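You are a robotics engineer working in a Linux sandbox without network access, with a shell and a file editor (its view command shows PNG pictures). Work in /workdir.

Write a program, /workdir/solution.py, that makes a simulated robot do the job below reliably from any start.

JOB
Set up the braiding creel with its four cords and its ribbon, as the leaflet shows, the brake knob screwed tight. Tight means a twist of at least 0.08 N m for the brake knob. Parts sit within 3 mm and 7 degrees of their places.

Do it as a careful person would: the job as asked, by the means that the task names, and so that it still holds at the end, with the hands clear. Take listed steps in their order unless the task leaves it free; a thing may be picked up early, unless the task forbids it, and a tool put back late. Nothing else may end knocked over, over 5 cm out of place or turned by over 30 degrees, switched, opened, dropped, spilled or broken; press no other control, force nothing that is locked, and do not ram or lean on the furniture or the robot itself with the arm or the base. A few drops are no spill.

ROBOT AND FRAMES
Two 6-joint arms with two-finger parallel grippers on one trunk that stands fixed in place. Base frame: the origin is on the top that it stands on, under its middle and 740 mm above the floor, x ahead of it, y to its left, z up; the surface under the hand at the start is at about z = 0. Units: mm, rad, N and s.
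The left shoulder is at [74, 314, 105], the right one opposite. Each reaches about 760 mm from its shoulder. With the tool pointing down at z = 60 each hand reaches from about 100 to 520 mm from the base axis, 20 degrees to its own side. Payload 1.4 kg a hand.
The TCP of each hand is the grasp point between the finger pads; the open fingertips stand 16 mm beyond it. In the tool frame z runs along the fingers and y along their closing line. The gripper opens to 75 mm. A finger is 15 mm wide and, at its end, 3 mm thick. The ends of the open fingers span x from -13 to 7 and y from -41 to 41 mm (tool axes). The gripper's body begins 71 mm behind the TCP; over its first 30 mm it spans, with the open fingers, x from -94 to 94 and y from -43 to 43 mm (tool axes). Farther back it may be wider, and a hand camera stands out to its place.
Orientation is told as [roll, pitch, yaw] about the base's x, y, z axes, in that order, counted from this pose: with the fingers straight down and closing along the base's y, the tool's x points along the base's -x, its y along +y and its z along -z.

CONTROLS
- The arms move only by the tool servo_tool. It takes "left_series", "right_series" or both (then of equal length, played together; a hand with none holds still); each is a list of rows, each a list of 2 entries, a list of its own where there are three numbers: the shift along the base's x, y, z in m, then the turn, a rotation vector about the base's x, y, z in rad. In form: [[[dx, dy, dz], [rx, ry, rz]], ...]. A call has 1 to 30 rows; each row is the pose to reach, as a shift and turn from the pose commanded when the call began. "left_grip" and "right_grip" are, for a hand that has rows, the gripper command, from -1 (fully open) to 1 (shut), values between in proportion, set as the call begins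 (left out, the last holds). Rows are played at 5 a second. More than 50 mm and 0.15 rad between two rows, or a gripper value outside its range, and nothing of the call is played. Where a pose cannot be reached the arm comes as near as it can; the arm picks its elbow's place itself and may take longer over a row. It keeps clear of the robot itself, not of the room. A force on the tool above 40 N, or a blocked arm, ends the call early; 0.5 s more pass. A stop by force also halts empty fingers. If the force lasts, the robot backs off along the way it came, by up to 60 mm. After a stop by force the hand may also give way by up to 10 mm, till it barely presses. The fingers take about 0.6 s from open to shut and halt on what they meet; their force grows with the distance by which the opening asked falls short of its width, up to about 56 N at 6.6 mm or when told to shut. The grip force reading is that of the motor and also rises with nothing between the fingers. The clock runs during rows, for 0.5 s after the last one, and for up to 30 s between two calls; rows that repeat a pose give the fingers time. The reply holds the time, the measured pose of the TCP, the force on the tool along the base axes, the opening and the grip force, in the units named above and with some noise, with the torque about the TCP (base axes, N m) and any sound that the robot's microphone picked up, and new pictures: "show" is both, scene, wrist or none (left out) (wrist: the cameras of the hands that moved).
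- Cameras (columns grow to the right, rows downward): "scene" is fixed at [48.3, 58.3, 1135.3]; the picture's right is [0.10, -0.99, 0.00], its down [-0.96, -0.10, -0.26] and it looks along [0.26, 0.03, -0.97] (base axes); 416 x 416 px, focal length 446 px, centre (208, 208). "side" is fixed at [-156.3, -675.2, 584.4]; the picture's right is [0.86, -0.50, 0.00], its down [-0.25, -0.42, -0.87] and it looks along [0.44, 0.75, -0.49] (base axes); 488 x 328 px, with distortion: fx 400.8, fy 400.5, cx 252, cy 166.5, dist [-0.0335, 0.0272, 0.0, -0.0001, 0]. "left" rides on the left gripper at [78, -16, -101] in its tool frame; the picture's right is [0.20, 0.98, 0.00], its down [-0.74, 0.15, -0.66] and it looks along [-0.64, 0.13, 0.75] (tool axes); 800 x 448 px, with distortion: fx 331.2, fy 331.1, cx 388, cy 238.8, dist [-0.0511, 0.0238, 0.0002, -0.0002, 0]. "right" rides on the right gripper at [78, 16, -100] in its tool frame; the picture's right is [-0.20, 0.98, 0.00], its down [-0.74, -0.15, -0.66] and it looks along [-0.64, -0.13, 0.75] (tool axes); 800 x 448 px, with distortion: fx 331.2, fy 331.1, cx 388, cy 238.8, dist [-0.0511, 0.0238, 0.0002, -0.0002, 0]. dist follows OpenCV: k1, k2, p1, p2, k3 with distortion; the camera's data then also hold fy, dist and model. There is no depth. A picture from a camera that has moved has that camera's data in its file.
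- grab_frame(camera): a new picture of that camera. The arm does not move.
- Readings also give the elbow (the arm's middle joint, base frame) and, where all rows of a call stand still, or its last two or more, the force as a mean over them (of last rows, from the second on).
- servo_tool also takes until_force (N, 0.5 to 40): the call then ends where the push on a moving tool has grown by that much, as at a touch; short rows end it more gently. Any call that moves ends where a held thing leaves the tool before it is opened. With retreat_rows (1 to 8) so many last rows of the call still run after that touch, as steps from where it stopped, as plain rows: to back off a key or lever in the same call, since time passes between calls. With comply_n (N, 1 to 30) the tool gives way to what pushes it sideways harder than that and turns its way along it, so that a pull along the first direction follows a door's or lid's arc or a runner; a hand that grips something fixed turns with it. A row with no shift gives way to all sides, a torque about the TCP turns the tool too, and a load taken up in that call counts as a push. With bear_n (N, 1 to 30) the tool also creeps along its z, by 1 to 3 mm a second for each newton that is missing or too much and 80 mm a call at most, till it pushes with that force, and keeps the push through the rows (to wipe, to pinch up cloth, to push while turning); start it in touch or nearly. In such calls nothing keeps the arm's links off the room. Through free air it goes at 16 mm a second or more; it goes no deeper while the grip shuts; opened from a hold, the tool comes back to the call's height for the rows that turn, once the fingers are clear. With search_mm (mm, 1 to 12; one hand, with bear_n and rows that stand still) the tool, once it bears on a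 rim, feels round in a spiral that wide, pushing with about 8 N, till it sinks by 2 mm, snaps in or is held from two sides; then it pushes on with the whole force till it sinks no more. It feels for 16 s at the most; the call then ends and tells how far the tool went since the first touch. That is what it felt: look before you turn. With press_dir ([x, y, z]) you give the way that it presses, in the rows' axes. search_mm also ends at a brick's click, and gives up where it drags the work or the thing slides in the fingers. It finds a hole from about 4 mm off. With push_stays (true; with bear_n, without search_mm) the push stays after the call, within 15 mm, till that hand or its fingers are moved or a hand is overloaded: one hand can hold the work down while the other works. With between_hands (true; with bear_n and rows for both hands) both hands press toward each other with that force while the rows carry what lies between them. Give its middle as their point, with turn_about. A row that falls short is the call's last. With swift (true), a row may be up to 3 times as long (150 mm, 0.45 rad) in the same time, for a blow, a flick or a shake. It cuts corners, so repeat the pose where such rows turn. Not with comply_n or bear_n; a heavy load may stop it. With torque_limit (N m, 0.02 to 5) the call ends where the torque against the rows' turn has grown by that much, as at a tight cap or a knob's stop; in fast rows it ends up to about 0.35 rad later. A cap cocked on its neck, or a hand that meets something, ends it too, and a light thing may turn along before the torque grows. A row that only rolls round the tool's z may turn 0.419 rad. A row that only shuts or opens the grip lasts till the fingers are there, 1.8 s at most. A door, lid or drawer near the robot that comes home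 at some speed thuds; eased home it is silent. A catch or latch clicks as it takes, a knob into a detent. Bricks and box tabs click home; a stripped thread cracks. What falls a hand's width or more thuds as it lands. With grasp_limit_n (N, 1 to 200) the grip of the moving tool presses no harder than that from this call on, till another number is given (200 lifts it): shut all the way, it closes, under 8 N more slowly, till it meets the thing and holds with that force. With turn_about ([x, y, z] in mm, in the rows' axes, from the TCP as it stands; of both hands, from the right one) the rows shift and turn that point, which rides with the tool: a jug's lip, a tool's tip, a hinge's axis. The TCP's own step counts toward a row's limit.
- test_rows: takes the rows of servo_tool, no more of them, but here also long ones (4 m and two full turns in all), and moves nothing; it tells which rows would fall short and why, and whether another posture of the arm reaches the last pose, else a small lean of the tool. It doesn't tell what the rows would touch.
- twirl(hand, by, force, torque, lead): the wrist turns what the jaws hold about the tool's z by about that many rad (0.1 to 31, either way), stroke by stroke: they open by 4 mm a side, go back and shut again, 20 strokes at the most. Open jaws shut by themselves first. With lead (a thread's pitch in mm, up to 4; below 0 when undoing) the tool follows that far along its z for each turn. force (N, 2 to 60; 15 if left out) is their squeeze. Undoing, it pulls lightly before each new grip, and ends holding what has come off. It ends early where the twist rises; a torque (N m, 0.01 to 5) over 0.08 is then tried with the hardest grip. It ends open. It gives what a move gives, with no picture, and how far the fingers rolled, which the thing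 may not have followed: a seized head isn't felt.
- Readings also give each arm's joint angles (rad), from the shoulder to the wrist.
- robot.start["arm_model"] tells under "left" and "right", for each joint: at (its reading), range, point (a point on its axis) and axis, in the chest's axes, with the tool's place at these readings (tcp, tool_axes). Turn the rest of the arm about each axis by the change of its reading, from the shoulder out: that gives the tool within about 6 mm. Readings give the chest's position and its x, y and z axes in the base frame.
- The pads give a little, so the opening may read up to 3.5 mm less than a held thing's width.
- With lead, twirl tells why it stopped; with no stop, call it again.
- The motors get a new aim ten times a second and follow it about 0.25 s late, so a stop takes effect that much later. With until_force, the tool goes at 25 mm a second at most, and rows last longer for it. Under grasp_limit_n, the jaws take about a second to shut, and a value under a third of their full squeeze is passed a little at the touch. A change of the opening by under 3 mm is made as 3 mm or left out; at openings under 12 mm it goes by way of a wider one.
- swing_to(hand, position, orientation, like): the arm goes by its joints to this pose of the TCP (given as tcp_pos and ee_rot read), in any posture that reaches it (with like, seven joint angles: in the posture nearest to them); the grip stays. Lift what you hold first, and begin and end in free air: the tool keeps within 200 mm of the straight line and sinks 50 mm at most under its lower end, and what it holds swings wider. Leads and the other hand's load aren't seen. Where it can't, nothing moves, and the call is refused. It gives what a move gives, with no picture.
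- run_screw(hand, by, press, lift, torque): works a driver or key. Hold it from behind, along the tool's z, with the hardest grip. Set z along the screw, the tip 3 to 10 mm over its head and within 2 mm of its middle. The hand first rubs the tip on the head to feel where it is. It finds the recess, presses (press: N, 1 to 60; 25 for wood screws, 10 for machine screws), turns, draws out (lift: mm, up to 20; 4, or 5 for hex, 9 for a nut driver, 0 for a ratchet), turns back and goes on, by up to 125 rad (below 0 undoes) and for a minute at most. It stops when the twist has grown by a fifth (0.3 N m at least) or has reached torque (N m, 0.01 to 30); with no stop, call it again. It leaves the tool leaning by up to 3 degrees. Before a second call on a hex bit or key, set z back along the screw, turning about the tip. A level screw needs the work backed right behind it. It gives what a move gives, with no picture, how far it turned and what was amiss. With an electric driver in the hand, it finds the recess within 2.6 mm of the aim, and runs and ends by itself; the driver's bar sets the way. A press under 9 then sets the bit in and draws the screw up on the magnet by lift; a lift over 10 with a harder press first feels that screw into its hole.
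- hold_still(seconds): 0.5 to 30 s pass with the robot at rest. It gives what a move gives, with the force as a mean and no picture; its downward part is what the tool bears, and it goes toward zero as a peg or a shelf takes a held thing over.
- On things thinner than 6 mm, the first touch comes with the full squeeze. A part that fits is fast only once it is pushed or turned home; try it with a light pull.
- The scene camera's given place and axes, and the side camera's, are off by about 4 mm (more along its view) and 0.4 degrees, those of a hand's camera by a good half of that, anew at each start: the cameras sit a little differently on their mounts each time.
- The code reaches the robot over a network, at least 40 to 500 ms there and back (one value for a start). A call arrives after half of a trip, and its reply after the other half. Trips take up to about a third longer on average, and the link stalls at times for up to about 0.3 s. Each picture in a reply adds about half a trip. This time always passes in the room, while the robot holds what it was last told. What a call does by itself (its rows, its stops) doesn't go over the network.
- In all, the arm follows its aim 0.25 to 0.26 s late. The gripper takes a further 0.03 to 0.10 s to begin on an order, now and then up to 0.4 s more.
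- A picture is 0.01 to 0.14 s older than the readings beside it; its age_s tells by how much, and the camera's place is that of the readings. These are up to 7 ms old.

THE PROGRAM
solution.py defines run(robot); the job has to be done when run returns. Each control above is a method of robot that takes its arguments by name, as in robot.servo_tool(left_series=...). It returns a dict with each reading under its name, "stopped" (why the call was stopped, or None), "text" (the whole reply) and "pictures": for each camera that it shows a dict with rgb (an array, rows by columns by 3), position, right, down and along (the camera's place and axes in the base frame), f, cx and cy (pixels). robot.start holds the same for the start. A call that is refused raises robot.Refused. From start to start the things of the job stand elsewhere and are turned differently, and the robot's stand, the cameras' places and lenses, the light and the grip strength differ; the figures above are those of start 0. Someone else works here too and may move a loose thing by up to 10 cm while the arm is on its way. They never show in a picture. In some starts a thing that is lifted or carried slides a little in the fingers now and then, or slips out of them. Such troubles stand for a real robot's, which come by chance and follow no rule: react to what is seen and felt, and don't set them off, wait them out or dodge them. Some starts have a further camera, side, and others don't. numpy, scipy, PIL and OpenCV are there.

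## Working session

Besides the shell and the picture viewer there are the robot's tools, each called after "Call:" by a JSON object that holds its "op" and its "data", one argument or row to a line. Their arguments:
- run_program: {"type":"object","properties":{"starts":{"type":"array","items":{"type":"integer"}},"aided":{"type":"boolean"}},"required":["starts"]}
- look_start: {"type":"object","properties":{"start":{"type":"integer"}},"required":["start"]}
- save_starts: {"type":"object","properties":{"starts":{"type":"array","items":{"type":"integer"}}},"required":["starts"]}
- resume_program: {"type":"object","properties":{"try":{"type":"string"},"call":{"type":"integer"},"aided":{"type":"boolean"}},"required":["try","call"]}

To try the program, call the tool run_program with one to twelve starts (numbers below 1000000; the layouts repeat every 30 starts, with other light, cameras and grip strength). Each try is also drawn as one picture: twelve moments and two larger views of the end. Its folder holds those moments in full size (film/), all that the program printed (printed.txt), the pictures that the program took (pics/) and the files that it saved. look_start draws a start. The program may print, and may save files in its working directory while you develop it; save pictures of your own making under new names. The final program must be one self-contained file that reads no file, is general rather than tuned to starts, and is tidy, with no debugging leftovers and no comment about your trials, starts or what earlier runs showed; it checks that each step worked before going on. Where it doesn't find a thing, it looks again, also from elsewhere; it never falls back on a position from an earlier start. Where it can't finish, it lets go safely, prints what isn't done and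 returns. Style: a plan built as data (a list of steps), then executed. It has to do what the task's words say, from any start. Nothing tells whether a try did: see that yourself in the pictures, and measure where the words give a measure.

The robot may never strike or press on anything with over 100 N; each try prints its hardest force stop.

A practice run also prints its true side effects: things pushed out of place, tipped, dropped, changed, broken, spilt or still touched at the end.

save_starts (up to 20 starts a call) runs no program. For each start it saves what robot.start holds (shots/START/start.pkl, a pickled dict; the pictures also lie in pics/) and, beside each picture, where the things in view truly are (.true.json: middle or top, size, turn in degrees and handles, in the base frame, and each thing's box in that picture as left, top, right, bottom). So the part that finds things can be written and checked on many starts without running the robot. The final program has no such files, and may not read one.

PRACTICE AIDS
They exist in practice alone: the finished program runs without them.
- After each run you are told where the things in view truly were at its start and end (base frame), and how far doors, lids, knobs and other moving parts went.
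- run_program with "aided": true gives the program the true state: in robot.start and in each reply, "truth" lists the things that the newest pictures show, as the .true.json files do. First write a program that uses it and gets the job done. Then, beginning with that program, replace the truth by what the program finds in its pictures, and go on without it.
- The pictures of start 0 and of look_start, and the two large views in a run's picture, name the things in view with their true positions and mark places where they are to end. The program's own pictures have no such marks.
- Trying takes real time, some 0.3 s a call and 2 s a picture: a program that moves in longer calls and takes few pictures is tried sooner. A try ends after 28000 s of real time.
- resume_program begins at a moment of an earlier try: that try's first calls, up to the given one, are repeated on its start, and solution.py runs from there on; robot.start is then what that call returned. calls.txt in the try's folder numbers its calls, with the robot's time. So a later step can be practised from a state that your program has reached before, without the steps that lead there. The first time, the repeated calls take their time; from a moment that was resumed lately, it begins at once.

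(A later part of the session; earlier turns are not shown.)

```bash
cd /workdir && cat src/f_arm.py src/g_bench.py
```

```text
# ---------------------------------------------------------------- arms

JOINTS = [0, 1, 3, 4, 5, 6]     # the six of the seven listed joints that move
OFFSET, FLEX, PLAY, STAND, TIP, STRAY = (slice(i, i + 6) for i in range(0, 36, 6))
STRAY_SIZE = np.repeat([0.7, 0.002], 3)
FIRST_SPREAD = np.diag(np.r_[[0.045] * 6, [0.015] * 6, [0.0015] * 6, 18, 12, 6, [0.015] * 3,
                             [2] * 3, [0.005] * 3, STRAY_SIZE] ** 2)
FRICTION = np.array([[4, 3, 12, 9, 11, 13], [0, 11, 0, 14, 8, 0]]) / 1000       # plain, and for each unit of lever
DROOP = np.array([[0, 3, -3, 0, 0, 0], [0, -5, 0, -16, -21, -25]]) / 1000


def shifted(lever):
    """Maps a twist about one point to the same twist about a point that far from it."""
    M = np.eye(6)
    M[:3, 3:] = cross(np.eye(3), lever).T
    return M


class Linkage:
    """An arm's geometry, with a Kalman filter over the ways in which its readings are off."""

    def __init__(self, start, side, stand):
        """stand is the pose of the robot's base frame."""
        model, chest = start["arm_model"][side], stand @ pose(start["chest position"])
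        self.zero, self.range = np.array(model["at"])[JOINTS], np.array(model["range"])[JOINTS]
        self.axes = unit(np.array(model["axis"])[JOINTS]) @ chest[:3, :3].T
        self.pivots = apply(chest, model["point"])[JOINTS]
        self.flange = chest @ pose(model["tcp"], Rotation.from_matrix(np.transpose(model["tool_axes"])).as_matrix())
        self.stand = stand
        self.screws = np.zeros((6, 4, 4))
        self.screws[:, :3, :3] = cross(np.eye(3), self.axes[:, None])
        self.screws[:, :3, 3] = cross(self.pivots, self.axes)
        self.errors = np.zeros(36)
        self.errors[PLAY] = -0.001
        self.spread = FIRST_SPREAD.copy()

    def chain(self, q):
        """The nominal tool pose at these joint angles, its Jacobian and the joints' places."""
        a = (q - self.zero)[:, None, None]
        frames = np.array(list(accumulate(
            np.eye(4) + np.sin(a) * self.screws + (1 - np.cos(a)) * self.screws @ self.screws, np.matmul)))
        T = frames[-1] @ self.flange
        axes = (frames[:, :3, :3] @ self.axes[..., None])[..., 0]
        pivots = (frames[:, :3, :3] @ self.pivots[..., None])[..., 0] + frames[:, :3, 3]
        return T, np.hstack([cross(axes, T[:3, 3] - pivots), axes]).T, pivots

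    def angles(self, T, q):
        """The joint angles near q for a nominal tool pose, or None."""
        scale = np.repeat([1, 200], 3)
        for _ in range(25):
            now, jacobian, _ = self.chain(q)
            miss, jacobian = gap(T, now) * scale, jacobian * scale[:, None]
            if np.abs(miss).max() < 0.01:
                return q
            step = np.linalg.solve(jacobian.T @ jacobian + 4 * np.eye(6), jacobian.T @ miss)
            q = q + step * min(1, 0.5 / np.abs(step).max())
        return None

    def heading(self, p):
        """The direction from the shoulder to a point."""
        return np.arctan2(p[1] - self.pivots[0, 1], p[0] - self.pivots[0, 0])

    def levers(self, q):
        return -self.chain(q)[1][2] / 300

    def bias(self, q, lean):
        """How far the links lie from the motors' readings, having last moved the way of lean."""
        return self.errors[OFFSET] + self.errors[FLEX] * self.levers(q) + self.errors[PLAY] * lean

    def ends(self):
        """The errors of the shoulder's place and of the tool's on the wrist."""
        shoulder = pose(self.pivots[1])
        return nudged(shoulder, self.errors[STAND]) @ inverse(shoulder), nudged(np.eye(4), self.errors[TIP])

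    def tool_at(self, q):
        """The true tool pose at these true joint angles."""
        stand, tip = self.ends()
        return nudged(stand @ self.chain(q)[0] @ tip, self.errors[STRAY])

    def solve(self, T, q=None, margin=0.04):
        """The true joint angles for a true tool pose, or None where it is out of reach."""
        stand, tip = self.ends()
        if q is None:
            swing = self.heading(T[:3, 3]) - self.heading(self.pivots[3])
            roll = (np.arctan2(-T[0, 1], T[1, 1]) - self.heading(T[:3, 3]) + np.pi) % (2 * np.pi) - np.pi
            q = np.array([self.zero[0] + swing * self.axes[0, 2], 0.4, 1.3, 1.1, np.pi / 2, roll])
        q = self.angles(inverse(stand) @ nudged(T, -self.errors[STRAY]) @ inverse(tip), q)
        return q if q is not None and self.leeway(q) > margin else None

    def posture(self, heading, shoulder, elbow, roll):
        """Joint angles with the wrist bent far down; the heading counts outward from straight ahead."""
        q = np.array([-heading, shoulder, elbow, 1.47, np.pi / 2, roll])
        return q + self.bias(q, 0) * (0, 0, 0, 1, 0, 0)

    def leeway(self, q):
        """How far the nearest joint is from its limit."""
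        read = q - self.bias(q, 0)
        return min((read - self.range[:, 0]).min(), (self.range[:, 1] - read).min())

    def sensitivity(self, q, lean, point):
        """How the errors shift and turn a point that rides with the tool."""
        T, jacobian, _ = self.chain(q)
        return shifted(point - T[:3, 3]) @ np.hstack([
            jacobian, jacobian * self.levers(q), jacobian * lean, shifted(T[:3, 3] - self.pivots[1]),
            np.kron(np.eye(2), T[:3, :3]), np.eye(6)])

    def travelled(self, distance):
        """The error that the model leaves unexplained changes along the way."""
        keep = np.ones(36)
        keep[STRAY] = np.exp(-distance / 150)
        self.errors *= keep
        self.spread *= np.outer(keep, keep)
        self.spread[STRAY, STRAY] += np.diag((1 - keep[STRAY] ** 2) * STRAY_SIZE ** 2)

    def learn(self, H, expected, twist, left):
        """Takes in that a pose of covariance expected was found off by twist, with covariance left."""
        gain = self.spread @ H.T @ np.linalg.inv(expected)
        self.errors += gain @ twist
        self.spread -= gain @ (expected - left) @ gain.T


class Arm(Linkage):
    """Moves an arm along true joint angles, leading each joint by what its friction holds back."""

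    def __init__(self, robot, side, stand):
        super().__init__(robot.start, side, stand)
        self.robot, self.side = robot, side
        self.lean = np.zeros(6)
        self.trim = np.zeros((2, 6))
        self.held, self.grasp, self.stopped = None, np.eye(4), True
        self.take(robot.start)
        self.aim = self.read
        self.mount = self.find_mount(View(robot.start["pictures"][side]))

    def find_mount(self, view):
        """The camera's pose on the hand, from where the fingers show in its picture."""
        view.T, fingers = MOUNTS[self.side], Body(finger_edges(self.width), np.eye(4))
        fit([(view, fingers)], {view: firmness(2.5, 0.004)}, blurs=(8, 5, 3, 2, 1))
        return view.T

    def take(self, reply):
        self.reply, self.width = reply, reply[self.side + "_width"]
        R = Rotation.from_euler("xyz", reply[self.side + "_ee_rot"]).as_matrix() @ TOOL_DOWN
        rough = np.array(reply[self.side + "_joint angles"])[JOINTS]
        self.read = self.angles(self.stand @ pose(reply[self.side + "_tcp_pos"], R), rough)
        return reply

    @property
    def q(self):
        return self.read + self.bias(self.read + self.bias(self.read, self.lean), self.lean)

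    @property
    def tool(self):
        return self.tool_at(self.q)

    def told(self, aim):
        """The tool pose that the robot is told for these aims of its motors."""
        return inverse(self.stand) @ self.chain(aim)[0]

    def settle_aim(self):
        """Tells the robot its present pose outright, since rows count from what it was last told."""
        aim = self.read + self.lag(self.q, np.zeros(6))
        T = self.told(aim)
        rpy = Rotation.from_matrix(T[:3, :3] @ TOOL_DOWN).as_euler("xyz")
        self.take(self.robot.swing_to(hand=self.side, position=T[:3, 3].tolist(), orientation=rpy.tolist(),
                                      like=list(self.reply[self.side + "_joint angles"])))
        self.aim, self.stopped = aim, False

    def send(self, aims, width=None, **options):
        """Plays the motors' aims as rows."""
        steps = [self.aim]
        for aim in aims:
            size = np.linalg.norm(gap(self.told(aim), self.told(steps[-1])).reshape(2, 3), axis=1)
            steps += list(np.linspace(steps[-1], aim, int(max(size / (45, 0.13))) + 2)[1:])
        poses = [self.told(aim) for aim in steps]
        if width is not None:
            options[self.side + "_grip"] = 1 - width / 37.5
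        for first in range(0, len(poses) - 1, 30):
            twists = [gap(T, poses[first]) for T in poses[first + 1:first + 31]]
            options[self.side + "_series"] = [[(t[:3] / 1000).tolist(), t[3:].tolist()] for t in twists]
            reply = self.take(self.robot.servo_tool(**options))
            if reason := reply["stopped"] or ("out of reach" in reply["text"] and "it fell short"):
                self.aim, self.stopped = self.read, True
                raise Stop(f"the {self.side} arm was stopped: {reason}")
        self.aim = steps[-1]

    def lag(self, q, push):
        """How far each motor's aim has to lead it when pushed that way (-1, 0 or 1)."""
        levers = self.levers(q)
        return (DROOP[0] + DROOP[1] * levers + push * (FRICTION[0] + FRICTION[1] * np.abs(levers))
                + (self.trim[0] * (1 - push) + self.trim[1] * (1 + push)) / 2)

    def follow(self, path, free=True, **options):
        """Goes through these joint angles; in free air it also learns the joints' lag."""
        before, aims = self.tool, []
        last, run = self.q, np.zeros(6)
        for q in path:
            step = np.where(np.abs(q - last) > 0.001, q - last, 0)
            run, last = np.where(run * step < 0, 0, run) + step, last + step
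            self.lean = np.where(run, np.sign(run), self.lean)
            aims.append(q - self.bias(q, self.lean) + self.lag(q, np.sign(run)))
        self.send(aims + aims[-1:], **options)
        surprise = self.aim - self.read - self.lag(last, np.sign(run))
        for j in np.flatnonzero(free * np.abs(run) > 0.002):
            self.trim[int(run[j] > 0), j] += 0.4 * np.clip(surprise[j], -0.008, 0.008)
        self.travelled(stride(self.tool, before))

    def reachable(self, poses):
        """Joint angles for these tool poses in turn, as far as they are in reach."""
        path = [self.q]
        for T in poses:
            if (q := self.solve(T, path[-1], margin=0.02)) is None:
                break
            path.append(q)
        return path[1:]

    def line(self, goal, step):
        """Tool poses along the straight way to the goal."""
        start = self.tool
        shares = np.linspace(0, 1, int(stride(goal, start) / step) + 2)[1:]
        return [nudged(start, share * gap(goal, start)) for share in shares]

    def trace(self, poses, least=1.0, **options):
        """Takes the tool through these poses, of which at least that share has to be in reach."""
        path = self.reachable(poses)
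        if len(path) < least * len(poses):
            raise Trouble(f"the {self.side} arm cannot reach there")
        self.follow(path, **options)

    def go(self, goal, step=30, **options):
        self.trace(self.line(goal, step), **options)

    def grip(self, width, **options):
        """Opens or shuts the fingers, the arm at rest."""
        self.send([self.aim] * 5, width=width, **options)

    def picture(self):
        """A new view of the hand's camera, posed as the filter expects it."""
        self.send([self.aim], show="wrist")
        view = View(self.reply["pictures"][self.side])
        view.T = self.tool @ self.mount
        view.riders = [(hand_shape(round(self.width)), inverse(self.mount))]
        return view
# ---------------------------------------------------------------- what is where

BLUE_SPOTS = np.array(list(product(range(-145, 150, 20), range(-490, 370, 20), [BOARD_TOP])))
CLOSE = (6, 4, 2.5, 1.5, 1, 0.7)


class Bench:
    """The fixtures, the leaflet and the parts as last seen."""

    def __init__(self, picture, seats):
        """Finds the robot's own stand from a fixed camera's picture of the board."""
        self.fixtures, self.seats, self.parts, self.blues, self.setbacks = fixtures(), seats, [], {}, Counter()
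        self.leaflet = Body(leaflet_shape(), pose((BOARD[0][1] + 15, np.mean(BOARD[1]), 0)))
        view = View(picture)
        given, options = view.T, []
        for seed in range(4):
            view.T = pose((-350, -130, 0)) @ given
            spread = np.linalg.inv(firmness((70, 70, 1), (0.001, 0.001, 0.1)))
            T = match_board(view, spread, seed) @ inverse(given)
            stand = pose(T[:3, 3] * (1, 1, 0), turn(turn_of(T[:3, :3]) * Z))
            self.scene = stand @ given
            options.append((self.overview(picture).support(self.fixtures, self.fixtures)[0], stand, self.scene))
        _, self.stand, self.scene = max(options, key=lambda option: option[0])

    @property
    def bodies(self):
        return [*self.fixtures, self.leaflet, *self.parts]

    def loose(self, kind=None):
        return [part for part in self.parts if not part.seat and kind in (None, part.kind)]

    def empty(self, seats):
        return [seat for seat in seats if all(part.seat is not seat for part in self.parts)]

    def missing(self, kind):
        return kind.count - sum(part.kind is kind for part in self.parts)

    def balance(self, view, camera):
        """Counts the view's tints from the board's blue."""
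        spots = BLUE_SPOTS[view.sees(BLUE_SPOTS, self.bodies)]
        if view.placed and len(spots) > 150:
            self.blues[camera] = np.median(sample(view.tints, view.project(spots)), axis=0)
        view.tints -= self.blues.get(camera, 0)

    def overview(self, picture):
        """The fixed camera's view, fitted to the board and the base."""
        view = View(picture)
        view.T, view.placed = self.scene, True
        fit([(view, b) for b in self.fixtures], {view: firmness((6, 6, 5), 0.007)}, self.bodies, (4, 3, 2, 1, 0.7))
        self.scene = view.T
        self.balance(view, "scene")
        return view

    def look(self, arm):
        """Takes a picture with the hand's camera and learns from it where the hand truly is."""
        view = arm.picture()
        start, H = view.T, arm.sensitivity(arm.q, arm.lean, view.p)
        marks, options = self.fixtures + [p for p in self.parts if p.seat and p.kind is SPINDLE], []
        if arm.held:
            arm.held.T = arm.tool @ arm.grasp
        for seed, more in enumerate((0, 0, 0.002, 0.02, 0.02, 0.2, 0.2)):
            view.T, spread = start, arm.spread + more * FIRST_SPREAD
            expected = H @ spread @ H.T + np.linalg.inv(firmness(0.25, 0.0008))
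            doubt = view.focal[0] * np.sqrt(np.diag(expected) @ np.repeat([200.0 ** -2, 1], 3) / 3)
            guesses = [(view, match_board(view, expected, seed))] if doubt > 8 else []
            blurs = np.geomspace(np.clip(1.5 * doubt, 2, 6) + 2 * (seed > 0), 0.7, 6)
            left = fit([(view, b) for b in marks], {view: np.linalg.inv(expected)}, self.bodies, blurs, guesses)[view]
            borne, count = view.support(marks, self.bodies)
            options.append((borne - 0.5 * count - 60 * (doubt > 8) - 30 * (more > 0), view.T, spread, expected, left))
            if borne > 0.72 * count or count < 120:
                break
        merit, view.T, spread, expected, left = max(options, key=lambda option: option[0])
        if merit > 0:
            arm.spread, view.placed = spread, True
            arm.learn(H, expected, gap(view.T, start), left)
        else:
            view.T = start
        self.balance(view, arm.side)
        if arm.held:
            arm.held.T = view.T @ inverse(arm.mount) @ arm.grasp
        return view

    def locate(self, part, view, firm, blurs=CLOSE, guesses=()):
        """Fits a part to the view; returns the share of its edges that are borne out."""
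        fit([(view, part)], {part: firm}, self.bodies, blurs, guesses)
        return view.share(part, self.bodies)

    def find_leaflet(self, views):
        options = []
        for y in np.arange(-200, 60, 25):
            leaflet = Body(self.leaflet.shape, pose((BOARD[0][1] + 28, y, 0)))
            fit([(view, leaflet) for view in views], {leaflet: firmness((15, 15, 0.5), (0.002, 0.002, 0.04))},
                self.fixtures, (12, 8, 5, 3, 1.5))
            options.append((sum(view.support([leaflet], self.fixtures)[0] for view in views), leaflet))
        self.leaflet = max(options, key=lambda option: option[0])[1]

    def follow_base(self, views):
        """Finds the base anew in case it was pushed; its seats and the fitted parts go with it."""
        (board, base), firm = self.fixtures, firmness((15, 15, 0.05), (0.0005, 0.0005, 0.08))
        for shift in sorted(product(range(-90, 91, 30), range(-90, 91, 30), [0]), key=np.linalg.norm):
            twin = Body(base.shape, pose(shift) @ base.T)
            fit([(view, twin) for view in views], {twin: firm}, [board], (14, 10, 6, 4, 2.5, 1.5, 1, 0.7))
            borne, count = sum(view.support([twin], [board]) for view in views)
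            if borne > 0.55 * count:
                twist = gap(twin.T, base.T) * (1, 1, 0, 0, 0, 1)
                move = nudged(base.T, twist) @ inverse(base.T)
                for thing in [base, *self.seats, *self.parts] if stride(twin.T, base.T) > 1.2 else []:
                    thing.T = move @ thing.T
                return

    def room(self, points, but=None):
        """How far the points are from what is fast and from what could be knocked over."""
        fast = self.fixtures + [p for p in self.parts if p.seat and p is not but]
        loose = [p for p in self.loose() if p is not but] + [self.leaflet]
        return min(clearance(points, fast), points[:, 2].min()), clearance(points, loose)
```

```bash
cd /workdir && cat src/h_plan.py
```

```text
# ---------------------------------------------------------------- choosing grasps and ways

HOVER = 35.0        # the hand looks at a part from this far above its grasp
CRUISE = 150.0      # an empty hand travels at least this high
TILTS = np.radians([0, 8, 16, 24, 32, 42, 52, 60, 68, 78, 88, 98, 110, 122, 134])
STRETCHED = 0.5     # at this angle the elbow is all but straight
INWARD = 1.4        # swung in by more than this, an arm may meet the trunk
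PEDESTAL = Shape().drum(48, 0, 170)
SPOTS = [(x, y) for y in (-160, -205, -115, 175, 235, 115) for x in (-65, -5, -125, 55)]


class Seat:
    """Where a part belongs: its foot first meets the mating piece at the height entry and ends at home."""

    def __init__(self, kind, at, entry, home):
        self.kind, self.entry, self.home, self.T = kind, entry, home, pose((*at, home))

    def holds(self, part):
        """Whether the part sits here; the knob counts anywhere along its thread."""
        off, play = part.p - self.T[:3, 3], self.entry - self.home if self.kind is KNOB else 3
        return part.kind is self.kind and np.hypot(*off[:2]) < 4 and -3 < off[2] < play and part.axis[2] > 0.993


@dataclass
class Carry:
    """One arm takes a part and sets it at a pose; grasp is the part's pose in the tool frame."""
    arm: Arm
    part: Part
    grasp: np.ndarray
    width: float
    source: np.ndarray
    goal: np.ndarray
    cost: float
    manner: tuple
    seat: Seat = None

    @property
    def opening(self):
        return opening(self.width)


def opening(width):
    return min(width + 16, 75)


def spins(kind, T):
    """The poses that look the same as T; in the first the part's y lies level."""
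    if kind is COMB:
        return [T, T @ pose(R=turn(np.pi * Z))]
    if abs(T[2, 2]) > 0.999:
        return [T @ pose(R=turn(a * Z)) for a in np.radians(np.arange(0, 360, 15))]
    angles = np.arange(0, 360, 15) if abs(T[2, 2]) > 0.8 else (0, 180, 20, -20, 160, 200)
    both = [T, flipped(kind, T)] if kind.reversible and abs(T[2, 2]) < 0.5 else [T]
    return [T @ pose(R=turn((np.arctan2(T[2, 1], T[2, 0]) + a) * Z)) for T in both for a in np.radians(angles)]


def way_up(tool):
    """The direction nearest to up in which the open fingers pass a part between them."""
    return unit(Z - tool[2, 1] * tool[:3, 1])


def way_level(tool):
    """The level direction between the fingers."""
    return cross(way_up(tool), tool[:3, 1])


class Planner:
    """Weighs the ways of carrying one part while all else stays where it is."""

    def __init__(self, bench, arms, part):
        self.bench, self.arms, self.part, self.known = bench, arms, part, {}

    def awkwardness(self, arm, tool, width, rise):
        """What speaks against this tool pose, reached from rise above it: infinite where it can't be."""
        if tool[2, 2] > -0.15 or abs(tool[2, 1]) > 0.55:
            return np.inf
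        points = apply(tool, hand_points(opening(width)))
        points = np.vstack([points + h * way_up(tool) for h in (0, 0.4 * rise, rise)])
        fast, loose = self.bench.room(points, self.part)
        own = clearance(points, [Body(PEDESTAL, pose(arm.pivots[0] * (1, 1, 0)))])
        if fast < 0.5 or loose < 2 or own < 5 or (q := arm.solve(tool)) is None:
            return np.inf
        if q[0] > INWARD or (top := arm.solve(pose(rise * way_up(tool)) @ tool, q)) is None:
            return np.inf
        leeway = min(arm.leeway(q), arm.leeway(top), min(q[2], top[2]) - STRETCHED, INWARD - q[0])
        tips = self.bench.room(points[np.abs(points - tool[:3, 3]).max(axis=1) > 40], self.part)[0]
        gaze = (tool @ arm.mount)[2, 2]
        short = np.maximum([(4 - fast) / 4, (14 - min(loose, tips)) / 5, (25 - own) / 15, (0.2 - leeway) / 0.1,
                            (gaze + 0.35) / 0.17], 0)
        bends = np.array([np.arccos(-tool[2, 2]), q[4] - np.pi / 2, 0.45 * q[5], 2 * tool[2, 1]])
        return short @ short + bends @ bends

    def best_spin(self, arm, grasp, width, T, rise):
        """The least awkward of the poses that look the same as T, and its cost."""
        key = (arm, T.tobytes(), grasp.tobytes(), rise)
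            heading, best = arm.heading(T[:3, 3]), (np.inf, None)

            def roll(spun):
                closing = spun[:3, :3] @ grasp[1, :3]
                return np.arccos(np.clip(closing[:2] @ (-np.sin(heading), np.cos(heading)), -1, 1))

            if np.linalg.norm(T[:3, 3] - arm.pivots[1]) < 660:
                for spun in sorted(spins(self.part.kind, T), key=roll):
                    if roll(spun) > 2.3 or 0.2 * roll(spun) ** 2 > best[0]:
                        break
                    best = min(best, (self.awkwardness(arm, spun @ inverse(grasp), width, rise), spun),
                               key=lambda option: option[0])
            self.known[key] = best

    def grasp(self, pinch, tilt, T):
        """The part's pose in a hand that leans by tilt from its axis, the tips clear of what it rests on at T.

        None where the fingers would meet the part elsewhere.
        """
        key = (pinch, tilt, *T[2, 2:].round(2))
            x, z, width = pinch
            grasp = pose(PINCH) @ inverse(pose((x, 0, z), leaning(0, tilt)))
            tool = min((spun @ inverse(grasp) for spun in spins(self.part.kind, T)), key=lambda tool: tool[2, 2])
            tips = apply(tool, hand_points(opening(width))[:12])
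            for back in np.arange(0, 4.6, 0.5):
                if self.bench.room(tips - back * tool[:3, 2], self.part)[0] > 1.7:
                    break
            grasp = pose(back * Z) @ grasp
            free = hand_shape(width).distance(apply(grasp, self.part.shape.creases[:, :3])).min() > -0.6
            self.known[key] = grasp if free else None

    def carry(self, source, goal, seat=None, limit=np.inf):
        """The best way to take the part from source to goal in one grasp, or None."""
        best, kind, order = None, self.part.kind, 1 if source is self.part.T and not seat else -1
        ends = [(source, HOVER), (goal, max(seat.entry - seat.home + 14, HOVER) if seat else HOVER)]
        slants = np.arccos(np.clip([source[2, 2], goal[2, 2]], -1, 1))
        tilts = TILTS[TILTS < (np.pi if not seat else 0.15 if kind is KNOB else 0.75)]
        if seat and self.crowded(goal, 4):
            return None
        for tilt, (rank, pinch), sign, arm in product(sorted(tilts, key=lambda tilt: abs(tilt - slants.mean())),
                                                      enumerate(kind.pinches), (1, -1), self.arms):
            manner, poses = (arm, kind, pinch, sign * tilt), [None, None]
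            costs = np.r_[(tilt - slants) ** 2, 0.5 * (sign < 0) + 0.5 * rank]
            if costs.max() > 1.7 or (sign < 0 and tilt == 0):
                continue
            costs[2] += 0.7 * max(self.bench.setbacks[manner] - 1, 0)
            if costs.sum() >= limit or (grasp := self.grasp(pinch, sign * tilt, source)) is None:
                continue
            for end in (0, 1)[::order]:
                if costs.sum() < limit:
                    costs[end], poses[end] = self.best_spin(arm, grasp, pinch[2], *ends[end])
            if costs.sum() < limit:
                limit = costs.sum()
                best = Carry(arm, self.part, grasp, pinch[2], *poses, limit, manner, seat)
        return best

    def crowded(self, T, need):
        """Whether the part, at T, would be nearer than that to something loose."""
        return self.bench.room(apply(T, self.part.shape.creases[::4, :3]), self.part)[1] < need

    def rests(self):
        """Poses in which the part could be put down on the way."""
        kind, poses = self.part.kind, []
        for spot in np.array(SPOTS):
            if ground(spot[None])[0] == BOARD_TOP:
                poses.append(pose((*spot, BOARD_TOP)))
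                if self.part.axis[2] < 0.9:
                    poses += [lying(kind, spot, a) for a in np.radians(np.arange(0, 360, 30))]
        return [T for T in poses if not self.crowded(T, 28)
                and clearance(apply(T, kind.shape.creases[::4, :3]) + 3 * Z, self.bench.fixtures) > 1]

    def relay(self, goals, seat, limit):
        """The first of the best two carries that take the part to one of the goals, or None."""
        best = None
        for tried, T in enumerate(self.rests()):
            if best and limit < 3 + 0.08 * tried:
                break
            first = self.carry(self.part.T, T, None, limit - 1.5)
            for goal in goals if first else []:
                spent = first.cost + 1.5 + np.linalg.norm([self.part.p, goal[:3, 3]] - T[:3, 3], axis=1).sum() / 400
                if second := self.carry(T, goal, seat, limit - spent):
                    limit = spent + second.cost
                    best = replace(first, cost=limit)
        return best

    def aside(self, wanted):
        """The best carry that puts the part down well away from the wanted places, or None."""
        best = None
        for T in self.rests():
            if np.linalg.norm(T[:3, 3] - wanted, axis=1).min() > 150:
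                best = self.carry(self.part.T, T, None, best.cost - 0.3 if best else 12) or best
        return best


def plan_next(bench, arms, seats):
    """The next carry toward filling one of these seats, which take parts of one kind and are listed by preference."""
    planners = [Planner(bench, arms, part) for part in bench.loose(seats[0].kind)]
    best, limit = None, 14
    for (rank, seat), planner in product(enumerate(seats), planners):
        if carry := planner.carry(planner.part.T, seat.T, seat, limit - 2 * rank):
            best, limit = carry, carry.cost + 2 * rank
    for planner in planners if limit > 4 else []:
        if carry := planner.relay([seats[0].T], seats[0], min(limit - 1, 25) if best else 25):
            best, limit = carry, carry.cost + 1
    for planner in planners:
        if not best and planner.part.axis[2] < 0.9:     # it has to be turned before it can be stood up
            best = planner.relay([T for T in planner.rests() if T[2, 2] > 0.9], None, 35)
    if best:
        return best
    wanted = np.array([seats[0].T[:3, 3]] + [planner.part.middle for planner in planners])
    for part in sorted(bench.loose(), key=lambda part: part.distance(wanted).min()):
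        if part.kind is not COMB and part.distance(wanted).min() < 110:
            if carry := Planner(bench, arms, part).aside(wanted):
                return carry
    raise Trouble(f"no way to bring a {seats[0].kind.name} to its place")


def plan_way(bench, arm, goal, width):
    """Joint angles from here to the goal's, the shoulder lifting the hand as far as need be."""
    points = hand_points(width)
    if arm.held:
        points = np.vstack([points, apply(arm.grasp, arm.held.shape.creases[::6, :3])])

    def room(q):
        fast, loose = bench.room(apply(arm.tool_at(q), points), arm.held)
        return min(fast + 4, loose)

    ends, best = [arm.q, goal], (-np.inf, None)
    spare = [min(room(q), 22) for q in ends]
    lowest = min(arm.tool_at(q)[2, 3] for q in ends) if arm.held else CRUISE
    for height in lowest + np.arange(0, 200, 25):
        tops = [q - np.eye(6)[1] * max(height - arm.tool_at(q)[2, 3], 0) / abs(300 * arm.levers(q)[1]) for q in ends]
        path, least = [], np.inf
        for a, b, need in ((ends[0], tops[0], spare[0] - 1), (*tops, 20), (tops[1], goal, spare[1] - 1)):
            count = int(np.ceil(max(stride(arm.tool_at(a), arm.tool_at(b)) / 25, np.abs(a - b).max() / 0.1)))
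            leg = list(np.linspace(a, b, count + 1)[1:])
            least = min([least] + [room(q) - need for q in leg])
            path += leg
        if least >= 0:
            return path
        best = max(best, (least, path), key=lambda option: option[0])
    if best[0] < -12:
        raise Trouble(f"the {arm.side} arm has no clear way")
    return best[1]


def plan_vantages(bench, arms, view, target, count):
    """Postures, clear above all parts, from which a hand's camera sees the target well and from different sides."""
    spots, options = target + np.array(list(product((-35, 0, 35), (-35, 0, 35), (0, 30)))), []
    reaches = ((-0.8, 2.1), (-0.4, 1.87), (-0.05, 1.65), (0.25, 1.4), (0.5, 1.07), (0.7, 0.75))
    for arm, turned_by, reach, roll in product(arms, np.linspace(-0.6, 0.6, 7), reaches, np.linspace(-1.2, 1.2, 7)):
        q = arm.posture(np.clip(-arm.axes[0, 2] * arm.heading(target) + turned_by, -1.2, 1.5), *reach, roll)
        view.T = arm.tool_at(q) @ arm.mount
        view.riders = [(hand_shape(round(arm.width)), inverse(arm.mount))]
        points = apply(arm.tool_at(q), hand_points(round(arm.width)))
        if np.linalg.norm(view.p - target) < 480 and points[:, 2].min() > 115 and min(bench.room(points)) > 25:
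            seen = view.sees(spots, bench.bodies) & view.inside(view.project(spots), 25)
            options.append((seen.mean() ** 2 / np.linalg.norm(view.p - target), unit(view.p - target), arm, q))
    chosen = []
    while options and len(chosen) < count:
        chosen.append(max(options, key=lambda o: o[0] * min([0.45] + [np.linalg.norm(o[1] - c[1]) for c in chosen])))
    return [option[2:] for option in chosen]
```

```bash
cd /workdir && cat src/i_work.py; cat devtail.py; cat t35.py
```

```text
# ---------------------------------------------------------------- handling parts

PARKED = (1.2, -0.4, 1.8, 0)
OUTLOOKS = {
    "left": [(0, -0.8, 2.05, 0), (0.4, -0.8, 2.05, -1), (0, -0.4, 1.8, 0.5), (-0.5, -0.1, 1.55, 0),
             (0.2, -0.1, 1.55, -0.7), (0.15, 0.2, 1.3, 0)],
    "right": [(-0.4, -0.4, 1.8, 0), (-0.5, -0.8, 2.05, 0.6), (-0.8, -0.8, 2.05, 0), (-0.8, -0.1, 1.55, 0),
              (-0.4, 0.2, 1.3, 0), (0, -0.3, 1.7, 0)]}
SQUEEZE, TWIST_SQUEEZE = 28, 22
THREAD_START, PITCH, STROKE, TIGHT = 110, 1.25, 1.7, 0.14
FEELERS = [(0, 0), (0, 0), (2.4, 0), (-2.4, 0), (0, 2), (0, -2), (0, 0), (3, 2), (-3, -2), (3, -2), (-3, 2),
           (5, 0), (-5, 0)]       # offsets between the fingers and along their closing line
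DIP = [(-4, 0.12, 10), (-4, 0.12, 0), (3.5, 0.12, 0), (3, 0, -9)]      # the comb's shift, tilt and height at its slot
NOOKS = np.array([(x, y, 20.0) for y in (40, 270, -190, -420) for x in (125, -110)])


class Worker:
    def __init__(self, robot, seats):
        self.robot, self.bench = robot, Bench(robot.start["pictures"]["scene"], seats)
        self.arms = [Arm(robot, side, self.bench.stand) for side in ("left", "right")]
        self.carry, self.first_grasp, self.last_view, self.tried = None, None, None, set()

    # ---- getting about

    def swing(self, arm, q, width=None):
        for other in self.arms:
            if other is not arm and other.tool[2, 3] < 400 and abs(other.q[0] + PARKED[0]) > 0.1:
                self.park(other)
        arm.follow(plan_way(self.bench, arm, q, round(max(width or 0, arm.width))) or [q], width=width)

    def park(self, arm):
        q = arm.posture(*PARKED)
        if np.abs(q - arm.q).max() > 0.1:
            arm.follow(plan_way(self.bench, arm, q, round(arm.width)))

    def travel(self, arm, T, width=None):
        q = arm.solve(T, margin=0.02)
        if q is None:
            raise Trouble(f"the {arm.side} arm cannot reach there")
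        self.swing(arm, q, width)

    def close_in(self, arm, goal, tolerance):
        """Corrects the tool's place until it is that near to the goal."""
        for _ in range(3):
            if np.linalg.norm(gap(arm.tool, goal)[:3] * (1, 1, 0.6)) > tolerance:
                arm.go(goal)

    def rise(self, arm, height):
        if path := arm.reachable(arm.line(pose(height * way_up(arm.tool)) @ arm.tool, 8)):
            arm.follow(path, free=False)

    def settle(self):
        """After a stop the rows of both arms count from wherever these came to rest."""
        for arm in self.arms if any(arm.stopped for arm in self.arms) else []:
            with suppress(self.robot.Refused):
                arm.settle_aim()

    def wake(self):
        """Lifts both hands clear of the parts before anything is known about these."""
        for arm in self.arms:
            with suppress(Trouble):
                arm.follow([arm.q - 0.15 * np.eye(6)[1]], free=False)
        self.free_hands()

    # ---- finding the parts

    def peer(self, target, count):
        """Close views of a place."""
        views = []
        for arm, q in plan_vantages(self.bench, self.arms, self.last_view, target, count):
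            self.swing(arm, q)
            views.append(self.bench.look(arm))
        return views

    def outlook(self):
        """Views of the whole table."""
        views = []
        for arm in self.arms:
            for posture in OUTLOOKS[arm.side]:
                self.swing(arm, arm.posture(*posture), 75)
                views.append(self.bench.look(arm))
            self.park(arm)
        self.last_view = copy(views[-1])
        views.append(self.bench.overview(self.robot.grab_frame(camera="scene")["pictures"]["scene"]))
        return [view for view in views if view.placed]

    def strays(self, views):
        """The parts that were fitted but that these views do not show in their places."""
        marks = {part: sum(view.support([part], self.bench.bodies) for view in views)
                 for part in self.bench.parts if part.seat}
        return [part for part, (borne, count) in marks.items() if borne < 0.35 * count - 5]

    def gather(self, views, area):
        """Looks in these views for the parts still missing; a doubtful or fallen one is looked at from near."""
        bench, search = self.bench, Search(views, self.bench.bodies)
        for first_pass, kind in product((True, False), KINDS):
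            likely = [seat.T for seat in bench.empty(bench.seats) if seat.kind is kind and seat in self.tried]
            likely += [COMB_STORE] * (kind is COMB)
            doubts = 0
            for lead in search.leads(kind, bench.missing(kind) + 7, area, likely) if bench.missing(kind) else []:
                credit = search.credit(lead)
                plain = credit > 0.56 and lead.flat and lead.axis[2] > 0.99
                if not bench.missing(kind) or credit < 0.28 or doubts > 3 or (first_pass and not plain):
                    continue
                if not plain:
                    near = Search(self.peer(lead.middle, 3), bench.bodies)
                    around = lead.middle[:2, None] + (-50, 50)
                    leads = near.leads(kind, 5, around, [lead.T] * lead.flat) if near.views else []
                    if not leads or near.credit(leads[0]) < 0.45:
                        doubts += 1
                        continue
                    lead = leads[0]
                bench.parts.append(lead)
                search.explain(lead)

    def survey(self):
        """Finds all parts that are not in their places, if need be by going over the table bit by bit."""
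        bench, views = self.bench, self.outlook()
        bench.parts = [part for part in bench.parts if part.seat]
        bench.follow_base(views)
        strays = self.strays(views)
        bench.parts = [part for part in bench.parts if part not in strays]
        bench.find_leaflet(views[1::2])
        self.gather(views, TABLE)
        for nook in NOOKS:
            if any(map(bench.missing, KINDS)):
                self.gather(self.peer(nook, 3) + views[-1:], nook[:2, None] + (-125, 125))

    def inspect(self):
        """A last look at the whole creel."""
        if self.strays(self.peer(np.array([0, 0, 70.0]), 3)):
            raise Trouble("a part has left its place")

    # ---- taking and putting down

    def take(self, carry):
        """Shuts the fingers on the part."""
        arm, part, bench = carry.arm, carry.part, self.bench
        part.T, self.carry = carry.source, carry
        firm = firmness((5, 5, 1), (0.003, 0.003, 0.05)) if part.flat else firmness(2.5, 0.06)

        def grasping(height=0.0):
            tool = part.T @ inverse(carry.grasp)
            return pose(height * way_up(tool)) @ tool

        def sight(blurs):
            view, guess = bench.look(arm), part.T
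            part.T = carry.source
            if bench.locate(part, view, firm, blurs, [(part, guess)]) < 0.42 or apart(part.kind, part.T, guess) > 9:
                raise Trouble(f"the {part.kind.name} is not where it was")

        self.travel(arm, grasping(HOVER), carry.opening)
        sight(CLOSE)
        self.close_in(arm, grasping(HOVER), 2.5)
        arm.go(grasping(4), step=8)
        sight(CLOSE[2:])
        arm.go(grasping())
        self.close_in(arm, grasping(), 1.2)
        arm.grip(0, grasp_limit_n=SQUEEZE)
        if all(abs(arm.width - width + 1) > 4 for _, _, width in part.kind.pinches):
            raise Trouble(f"the fingers did not close on the {part.kind.name}")
        arm.held, carry.width = part, arm.width + 1
        arm.grasp = self.first_grasp = inverse(arm.tool) @ part.T
        self.regard(arm)
        self.first_grasp = arm.grasp

    def check_hold(self, arm):
        if abs(arm.width - self.carry.width + 1) > 4:
            raise Trouble(f"the {self.carry.part.kind.name} has left the fingers")

    def regard(self, arm):
        """Looks at how the part lies in the fingers, in which it may slide."""
        view, part = self.bench.look(arm), arm.held
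        self.check_hold(arm)
        guess, tool, stood = part.T, view.T @ inverse(arm.mount), self.carry.source[2, 2] > 0.999
        options = [(0.3, guess)]
        for doubt, firm in ((0, firmness((0.6, 0.6, 3), 0.004) if stood else firmness(2, 0.04)),
                            (0.12, firmness(4, 0.12))):
            part.T = tool @ self.first_grasp
            options.append((self.bench.locate(part, view, firm, guesses=[(part, guess)]) - doubt, part.T))
        part.T = max(options, key=lambda option: option[0])[1]
        if stood:       # its distance from the camera is vague, but it can only have slid downward
            level, ray = way_level(tool), unit(part.middle - view.p)
            off = level @ (apply(tool, PINCH) - apply(part.T @ inverse(self.first_grasp), PINCH))
            part.T = pose(ray * np.clip(off * (ray @ level) / ((ray @ level) ** 2 + 0.06), -4, 4)) @ part.T
        arm.grasp = inverse(tool) @ part.T

    @staticmethod
    def holding(arm, T, foot):
        """The tool pose that holds the part over T with its foot at that height."""
        return raised(T, foot - T[2, 3]) @ inverse(arm.grasp)

    @staticmethod
    def foot(arm):
        return (arm.tool @ arm.grasp)[2, 3]

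    def let_go(self, arm):
        part = arm.held
        arm.grip(self.carry.opening)
        arm.held = None
        self.rise(arm, HOVER)
        return part, self.bench.look(arm)

    def set_down(self, arm, T):
        self.rise(arm, 24)
        self.travel(arm, self.holding(arm, T, T[2, 3] + 20))
        self.regard(arm)
        arm.go(self.holding(arm, T, T[2, 3] - 2), step=4, free=False)
        arm.held.T, arm.held.flat = T, True
        part, view = self.let_go(arm)
        if self.bench.locate(part, view, RESTING) < 0.42:
            raise Trouble(f"the {part.kind.name} did not stay where it was put")

    # ---- fitting parts into their places

    def dip(self, arm, T, seat):
        """Dips one end of the comb into its slot, draws it against the slot's end and lowers the other."""
        end = -1 if arm.grasp[2, 0] > 0 else 1
        for shift, tilt, height in DIP:
            tilted = T @ pose(end * shift * X, turn(end * tilt * Y))
            arm.go(self.holding(arm, tilted, seat.entry + height), step=3, free=False)

    def enter(self, arm, T, seat, depth):
        """Lowers the part that far into its seat; where it lands on the rim, it is lifted and tried a little aside."""
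        self.tried.add(seat)
        self.rise(arm, 24)
        self.travel(arm, self.holding(arm, T, seat.entry + 14))
        self.regard(arm)
        arm.go(self.holding(arm, T, seat.entry + 9), step=4)
        for feeler in FEELERS:
            aimed = pose(feeler[0] * way_level(arm.tool) + feeler[1] * cross(Z, way_level(arm.tool))) @ T
            arm.go(self.holding(arm, aimed, seat.entry + 6), step=4)
            self.regard(arm)
            if seat.kind is COMB:
                self.dip(arm, aimed, seat)
            else:
                for height in (4, 2):
                    arm.go(self.holding(arm, aimed, seat.entry + height), step=4)
                arm.go(self.holding(arm, aimed, seat.entry - depth - 3), step=3, free=False)
            held = arm.tool @ arm.grasp
            if held[2, 3] < seat.entry - depth:
                arm.grasp = inverse(arm.tool) @ pose((*T[:2, 3], held[2, 3]), held[:3, :3])
                return
            self.rise(arm, 10)
        raise Trouble(f"the {seat.kind.name} does not go in")

    def confirm(self, part, view, seat):
        """Checks by the picture that the part has come to rest in its seat."""
        for views in (lambda: [view], lambda: self.peer(seat.T[:3, 3], 2)):
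            part.T, seen = self.carry.goal, views()
            fit([(v, part) for v in seen], {part: firmness((1, 1, 3), 0.01)}, self.bench.bodies, CLOSE)
            if max(v.share(part, self.bench.bodies) for v in seen) > 0.42 and seat.holds(part):
                part.T, part.seat = self.carry.goal, seat
                return
        raise Trouble(f"the {part.kind.name} does not sit in its place")

    def insert(self, arm, T, seat):
        self.enter(arm, T, seat, 6)
        for foot in np.linspace(seat.entry - 9, seat.home - 1.5, int(np.ceil((seat.entry - seat.home) / 14)) + 1)[1:]:
            arm.go(self.holding(arm, T, foot), step=4, free=False)
            if self.foot(arm) > foot + 7:       # it binds in the fingers, and slides home by itself once let go
                arm.go(arm.tool, free=False)
                break
        arm.held.T = T
        self.confirm(*self.let_go(arm), seat)

    def sweep(self, arm, T, end, pitch=0.0, **options):
        """Turns the tool toward that angle about the knob, which stands at T; returns where it then stands."""
        start = gap(arm.tool, T @ inverse(arm.grasp))[5]
        angles = np.linspace(start, end, int(abs(end - start) / 0.125) + 2)[1:]
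        poses = [T @ pose(pitch * (a - start) / (2 * np.pi) * Z, turn(a * Z)) @ inverse(arm.grasp) for a in angles]
        arm.trace(poses, least=0.3, free=False, **options)
        return raised(T, pitch * (gap(arm.tool, T @ inverse(arm.grasp))[5] - start) / (2 * np.pi))

    def screw(self, arm, T, seat):
        """Turns the knob down its stud until it stops; it is tight when a fresh grip meets that stop at once."""
        knob, started = arm.held, seat.holds(arm.held)
        if not started:
            self.enter(arm, T, seat, seat.entry - THREAD_START - 1.6)
        knob.T, arm.held = knob.T if started else raised(T, THREAD_START - seat.home), None
        try:
            for stroke in range(18):
                knob.T = self.sweep(arm, knob.T, -STROKE, PITCH * (knob.p[2] > seat.home), torque_limit=TIGHT)
                arm.grip(self.carry.opening)
                if stroke % 3 == 0:
                    self.bench.look(arm)
                self.sweep(arm, knob.T, STROKE)
                arm.grip(0, grasp_limit_n=TWIST_SQUEEZE)
                self.check_hold(arm)
            raise Trouble("the knob does not get tight")
        except Stop as stop:
            if "torque" not in str(stop):
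                raise
        arm.grip(self.carry.opening)
        self.rise(arm, HOVER)
        self.settle()
        self.confirm(knob, self.bench.look(arm), seat)
        if stroke or not started:
            knob.seat = None

    def fill(self, seats):
        """Fills all these seats, by way of other places where one grasp will not do."""
        for _ in range(4 * len(seats) + 1):
            for seat, part in product(seats, self.bench.loose()):
                if seat.holds(part) and part.kind is not KNOB:
                    part.seat = seat
            if not self.bench.empty(seats):
                return
            if not self.bench.loose(seats[0].kind):
                raise Trouble(f"no {seats[0].kind.name} is to be seen")
            carry = plan_next(self.bench, self.arms, self.bench.empty(seats))
            self.bench.setbacks[carry.manner] += 1
            self.take(carry)
            if not carry.seat:
                self.set_down(carry.arm, carry.goal)
            elif carry.part.kind is KNOB:
                self.screw(carry.arm, carry.goal, carry.seat)
            else:
                self.insert(carry.arm, carry.goal, carry.seat)
            self.bench.setbacks[carry.manner] -= 1
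        raise Trouble("the parts do not get to their places")

    # ---- after trouble

    def put_back(self, arm):
        if arm.held:
            arm.grip(0)
            self.check_hold(arm)
            self.set_down(arm, self.carry.source)

    def back_off(self, arm):
        arm.held = None
        if self.carry and arm is self.carry.arm and arm.tool[2, 3] < CRUISE:
            arm.grip(max(self.carry.opening, arm.width))
            self.rise(arm, 50)

    def free_hands(self):
        """Puts back what is still held, opens the fingers and goes clear."""
        for step, arm in product((self.put_back, self.back_off, self.park), self.arms):
            self.settle()
            with suppress(Trouble, self.robot.Refused):
                step(arm)


# ---------------------------------------------------------------- the job

ATTEMPTS = 12
PLAN = [
    ("the ribbon bobbin on the post", [Seat(RIBBON, POST, 113, 73)]),
    ("the brake disc on the post", [Seat(DISC, POST, 113, 91)]),
    ("the brake knob screwed tight", [Seat(KNOB, POST, 113, 102.3)]),
    ("the four spindles in their holes", [Seat(SPINDLE, at, PLATE_TOP, 17) for at in HOLES]),
    ("the four cord bobbins on the spindles", [Seat(BOBBIN, at, 101, 43) for at in HOLES]),
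    ("the comb in its slot", [Seat(COMB, SLOT, RAIL_TOP, 33)]),
]


def run(robot):
    worker = Worker(robot, [seat for _, seats in PLAN for seat in seats])
    worker.wake()
    for _ in range(ATTEMPTS):
        try:
            worker.survey()
            if worker.bench.loose() or any(map(worker.bench.missing, KINDS)):
                for _, seats in PLAN:
                    worker.fill(seats)
                worker.inspect()
            break
        except (Trouble, robot.Refused) as trouble:
            print(f"Looking again: {trouble}")
        finally:
            worker.free_hands()
    left = [name for name, seats in PLAN if worker.bench.empty(seats)]
    print("Not done: " + "; ".join(left) if left else "The creel is set up.")


import pickle, traceback, time as _time
np.set_printoptions(precision=3, suppress=True, linewidth=200)
_LOG = open('dev.txt', 'w') if 'OFFLINE' not in globals() else None
def P(*a):
    if _LOG is None: print(*a)
    else: print(*a, file=_LOG, flush=True)
def _slim(r):
    if not isinstance(r, dict): return r
    r = dict(r)
    if 'pictures' in r: r['pictures'] = {k: {a: b for a, b in p.items() if a != 'rgb'} for k, p in r['pictures'].items()}
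    return r
class Proxy:
    def __init__(s, robot):
        s.r = robot; s.start = robot.start; s.Refused = robot.Refused; s.log = [('start', {}, _slim(robot.start))]; s.truth = robot.start.get('truth')
    def __getattr__(s, name):
        def call(**kw):
            try: rep = getattr(s.r, name)(**kw)
            except s.Refused as e:
                s.log.append((name, kw, str(e))); P('REFUSED', name, e); raise
            s.log.append((name, kw, _slim(rep)))
            if rep.get('truth'): s.truth = rep['truth']
            extra = [l for l in rep.get('text', '').split('\n') if not l.startswith(('left_', 'right_', 'chest', 'time', 'left joints', 'right joints'))]
            if name != 'grab_frame' and (extra or rep.get('stopped')): P('  #%d %s:' % (len(s.log) - 1, name), ' | '.join(extra)[:400], rep.get('stopped'))
            return rep
        return call
_run = globals().get('run')
def run(robot):
    px = Proxy(robot); t = _time.process_time()
    try: (globals().get('main') or _run)(px)
    except Exception:
        P(traceback.format_exc()); print(traceback.format_exc()[-600:])
    finally:
        P('cpu %.0f s, %d calls' % (_time.process_time() - t, len(px.log) - 1))
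        if _LOG is not None: pickle.dump(px.log, open('log.pkl', 'wb'))
from dev import *
import time,sys
class R:
    def __init__(s,n): s.start=pickle.load(open(f'shots/{n%30}/start.pkl','rb'))
def showc(c):
    f=lambda T:np.degrees(c.arm.solve(T@inverse(c.grasp))[5]).round()
    return '%s%s t%d p%d r%d/%d c%.1f%s'%(c.part.kind.name.split()[-1][:2],c.arm.side[0].upper(),np.degrees(np.arctan2(-c.grasp[0,2],-c.grasp[2,2])).round(),c.width,f(c.source),f(c.goal),c.cost,'' if c.seat else '>%s az%d'%(c.goal[:2,3].round().astype(int),np.degrees(np.arctan2(c.goal[1,2],c.goal[0,2]))))
def setup(run):
    w=Worker(R(int(run[9:])),[]); B=w.bench; P=true_parts(run); found=[Part(KN[n],T) for n,T in pickle.load(open(f'v/found_{run}.pkl','rb'))]
    for p in P:
        if p.t['tilt']>5:
            c=[f for f in found if f.kind is p.kind and np.linalg.norm(f.middle-p.c)<8]
            az=np.arctan2(c[0].axis[1],c[0].axis[0]) if c else (0 if p.t['tilt']>90 or p.kind is BOBBIN else -np.pi/2)
            p.T=pose(p.c,turn(az*Z)@turn(np.radians(p.t['tilt'])*Y))@pose(-p.shape.middle); p.flat=False
            print('   ',p.kind.name,p.c.round(),p.t['tilt'],np.degrees(az).round(),bool(c))
    B.parts=P; B.leaflet.T=pose((179,-60,0))
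    for l in loadlog(run):
        for t in (l[2].get('truth') or []) if isinstance(l[2],dict) else []:
            if t['name']=='leaflet': lf=t
            if t['name']=='creel base': cb=t
    B.leaflet.T=pose((lf['centre'][0]-cb['centre'][0]-96,lf['centre'][1]-cb['centre'][1],0),turn(np.radians(lf['yaw']+90)*Z)); print('    leaflet',B.leaflet.p,lf['yaw'])
    return w,B,P
if __name__=='__main__':
  for run in RUNS[int(sys.argv[1]):int(sys.argv[2])]:
    w,B,P=setup(run); s=run[9:]; t=time.time()
    if len(sys.argv)>3:
      for _,(x,) in PLAN[:3]: p=B.loose(x.kind)[0]; p.T,p.seat=x.T,x
    try:
      for name,seats in PLAN[3:4] if len(sys.argv)>3 else PLAN:
        for _ in range(8):
            empty=[x for x in seats if all(p.seat is not x for p in P)]
            if not empty: break
            t1=time.time(); c=plan_next(B,w.arms,empty); s+=' | '+showc(c)+(' (%.0fs)'%(time.time()-t1) if time.time()-t1>5 else ''); c.part.T,c.part.seat=c.goal,c.seat
    except Trouble as e: s+=' !!! '+str(e)
    print(s,'%.0fs'%(time.time()-t),flush=True)
```

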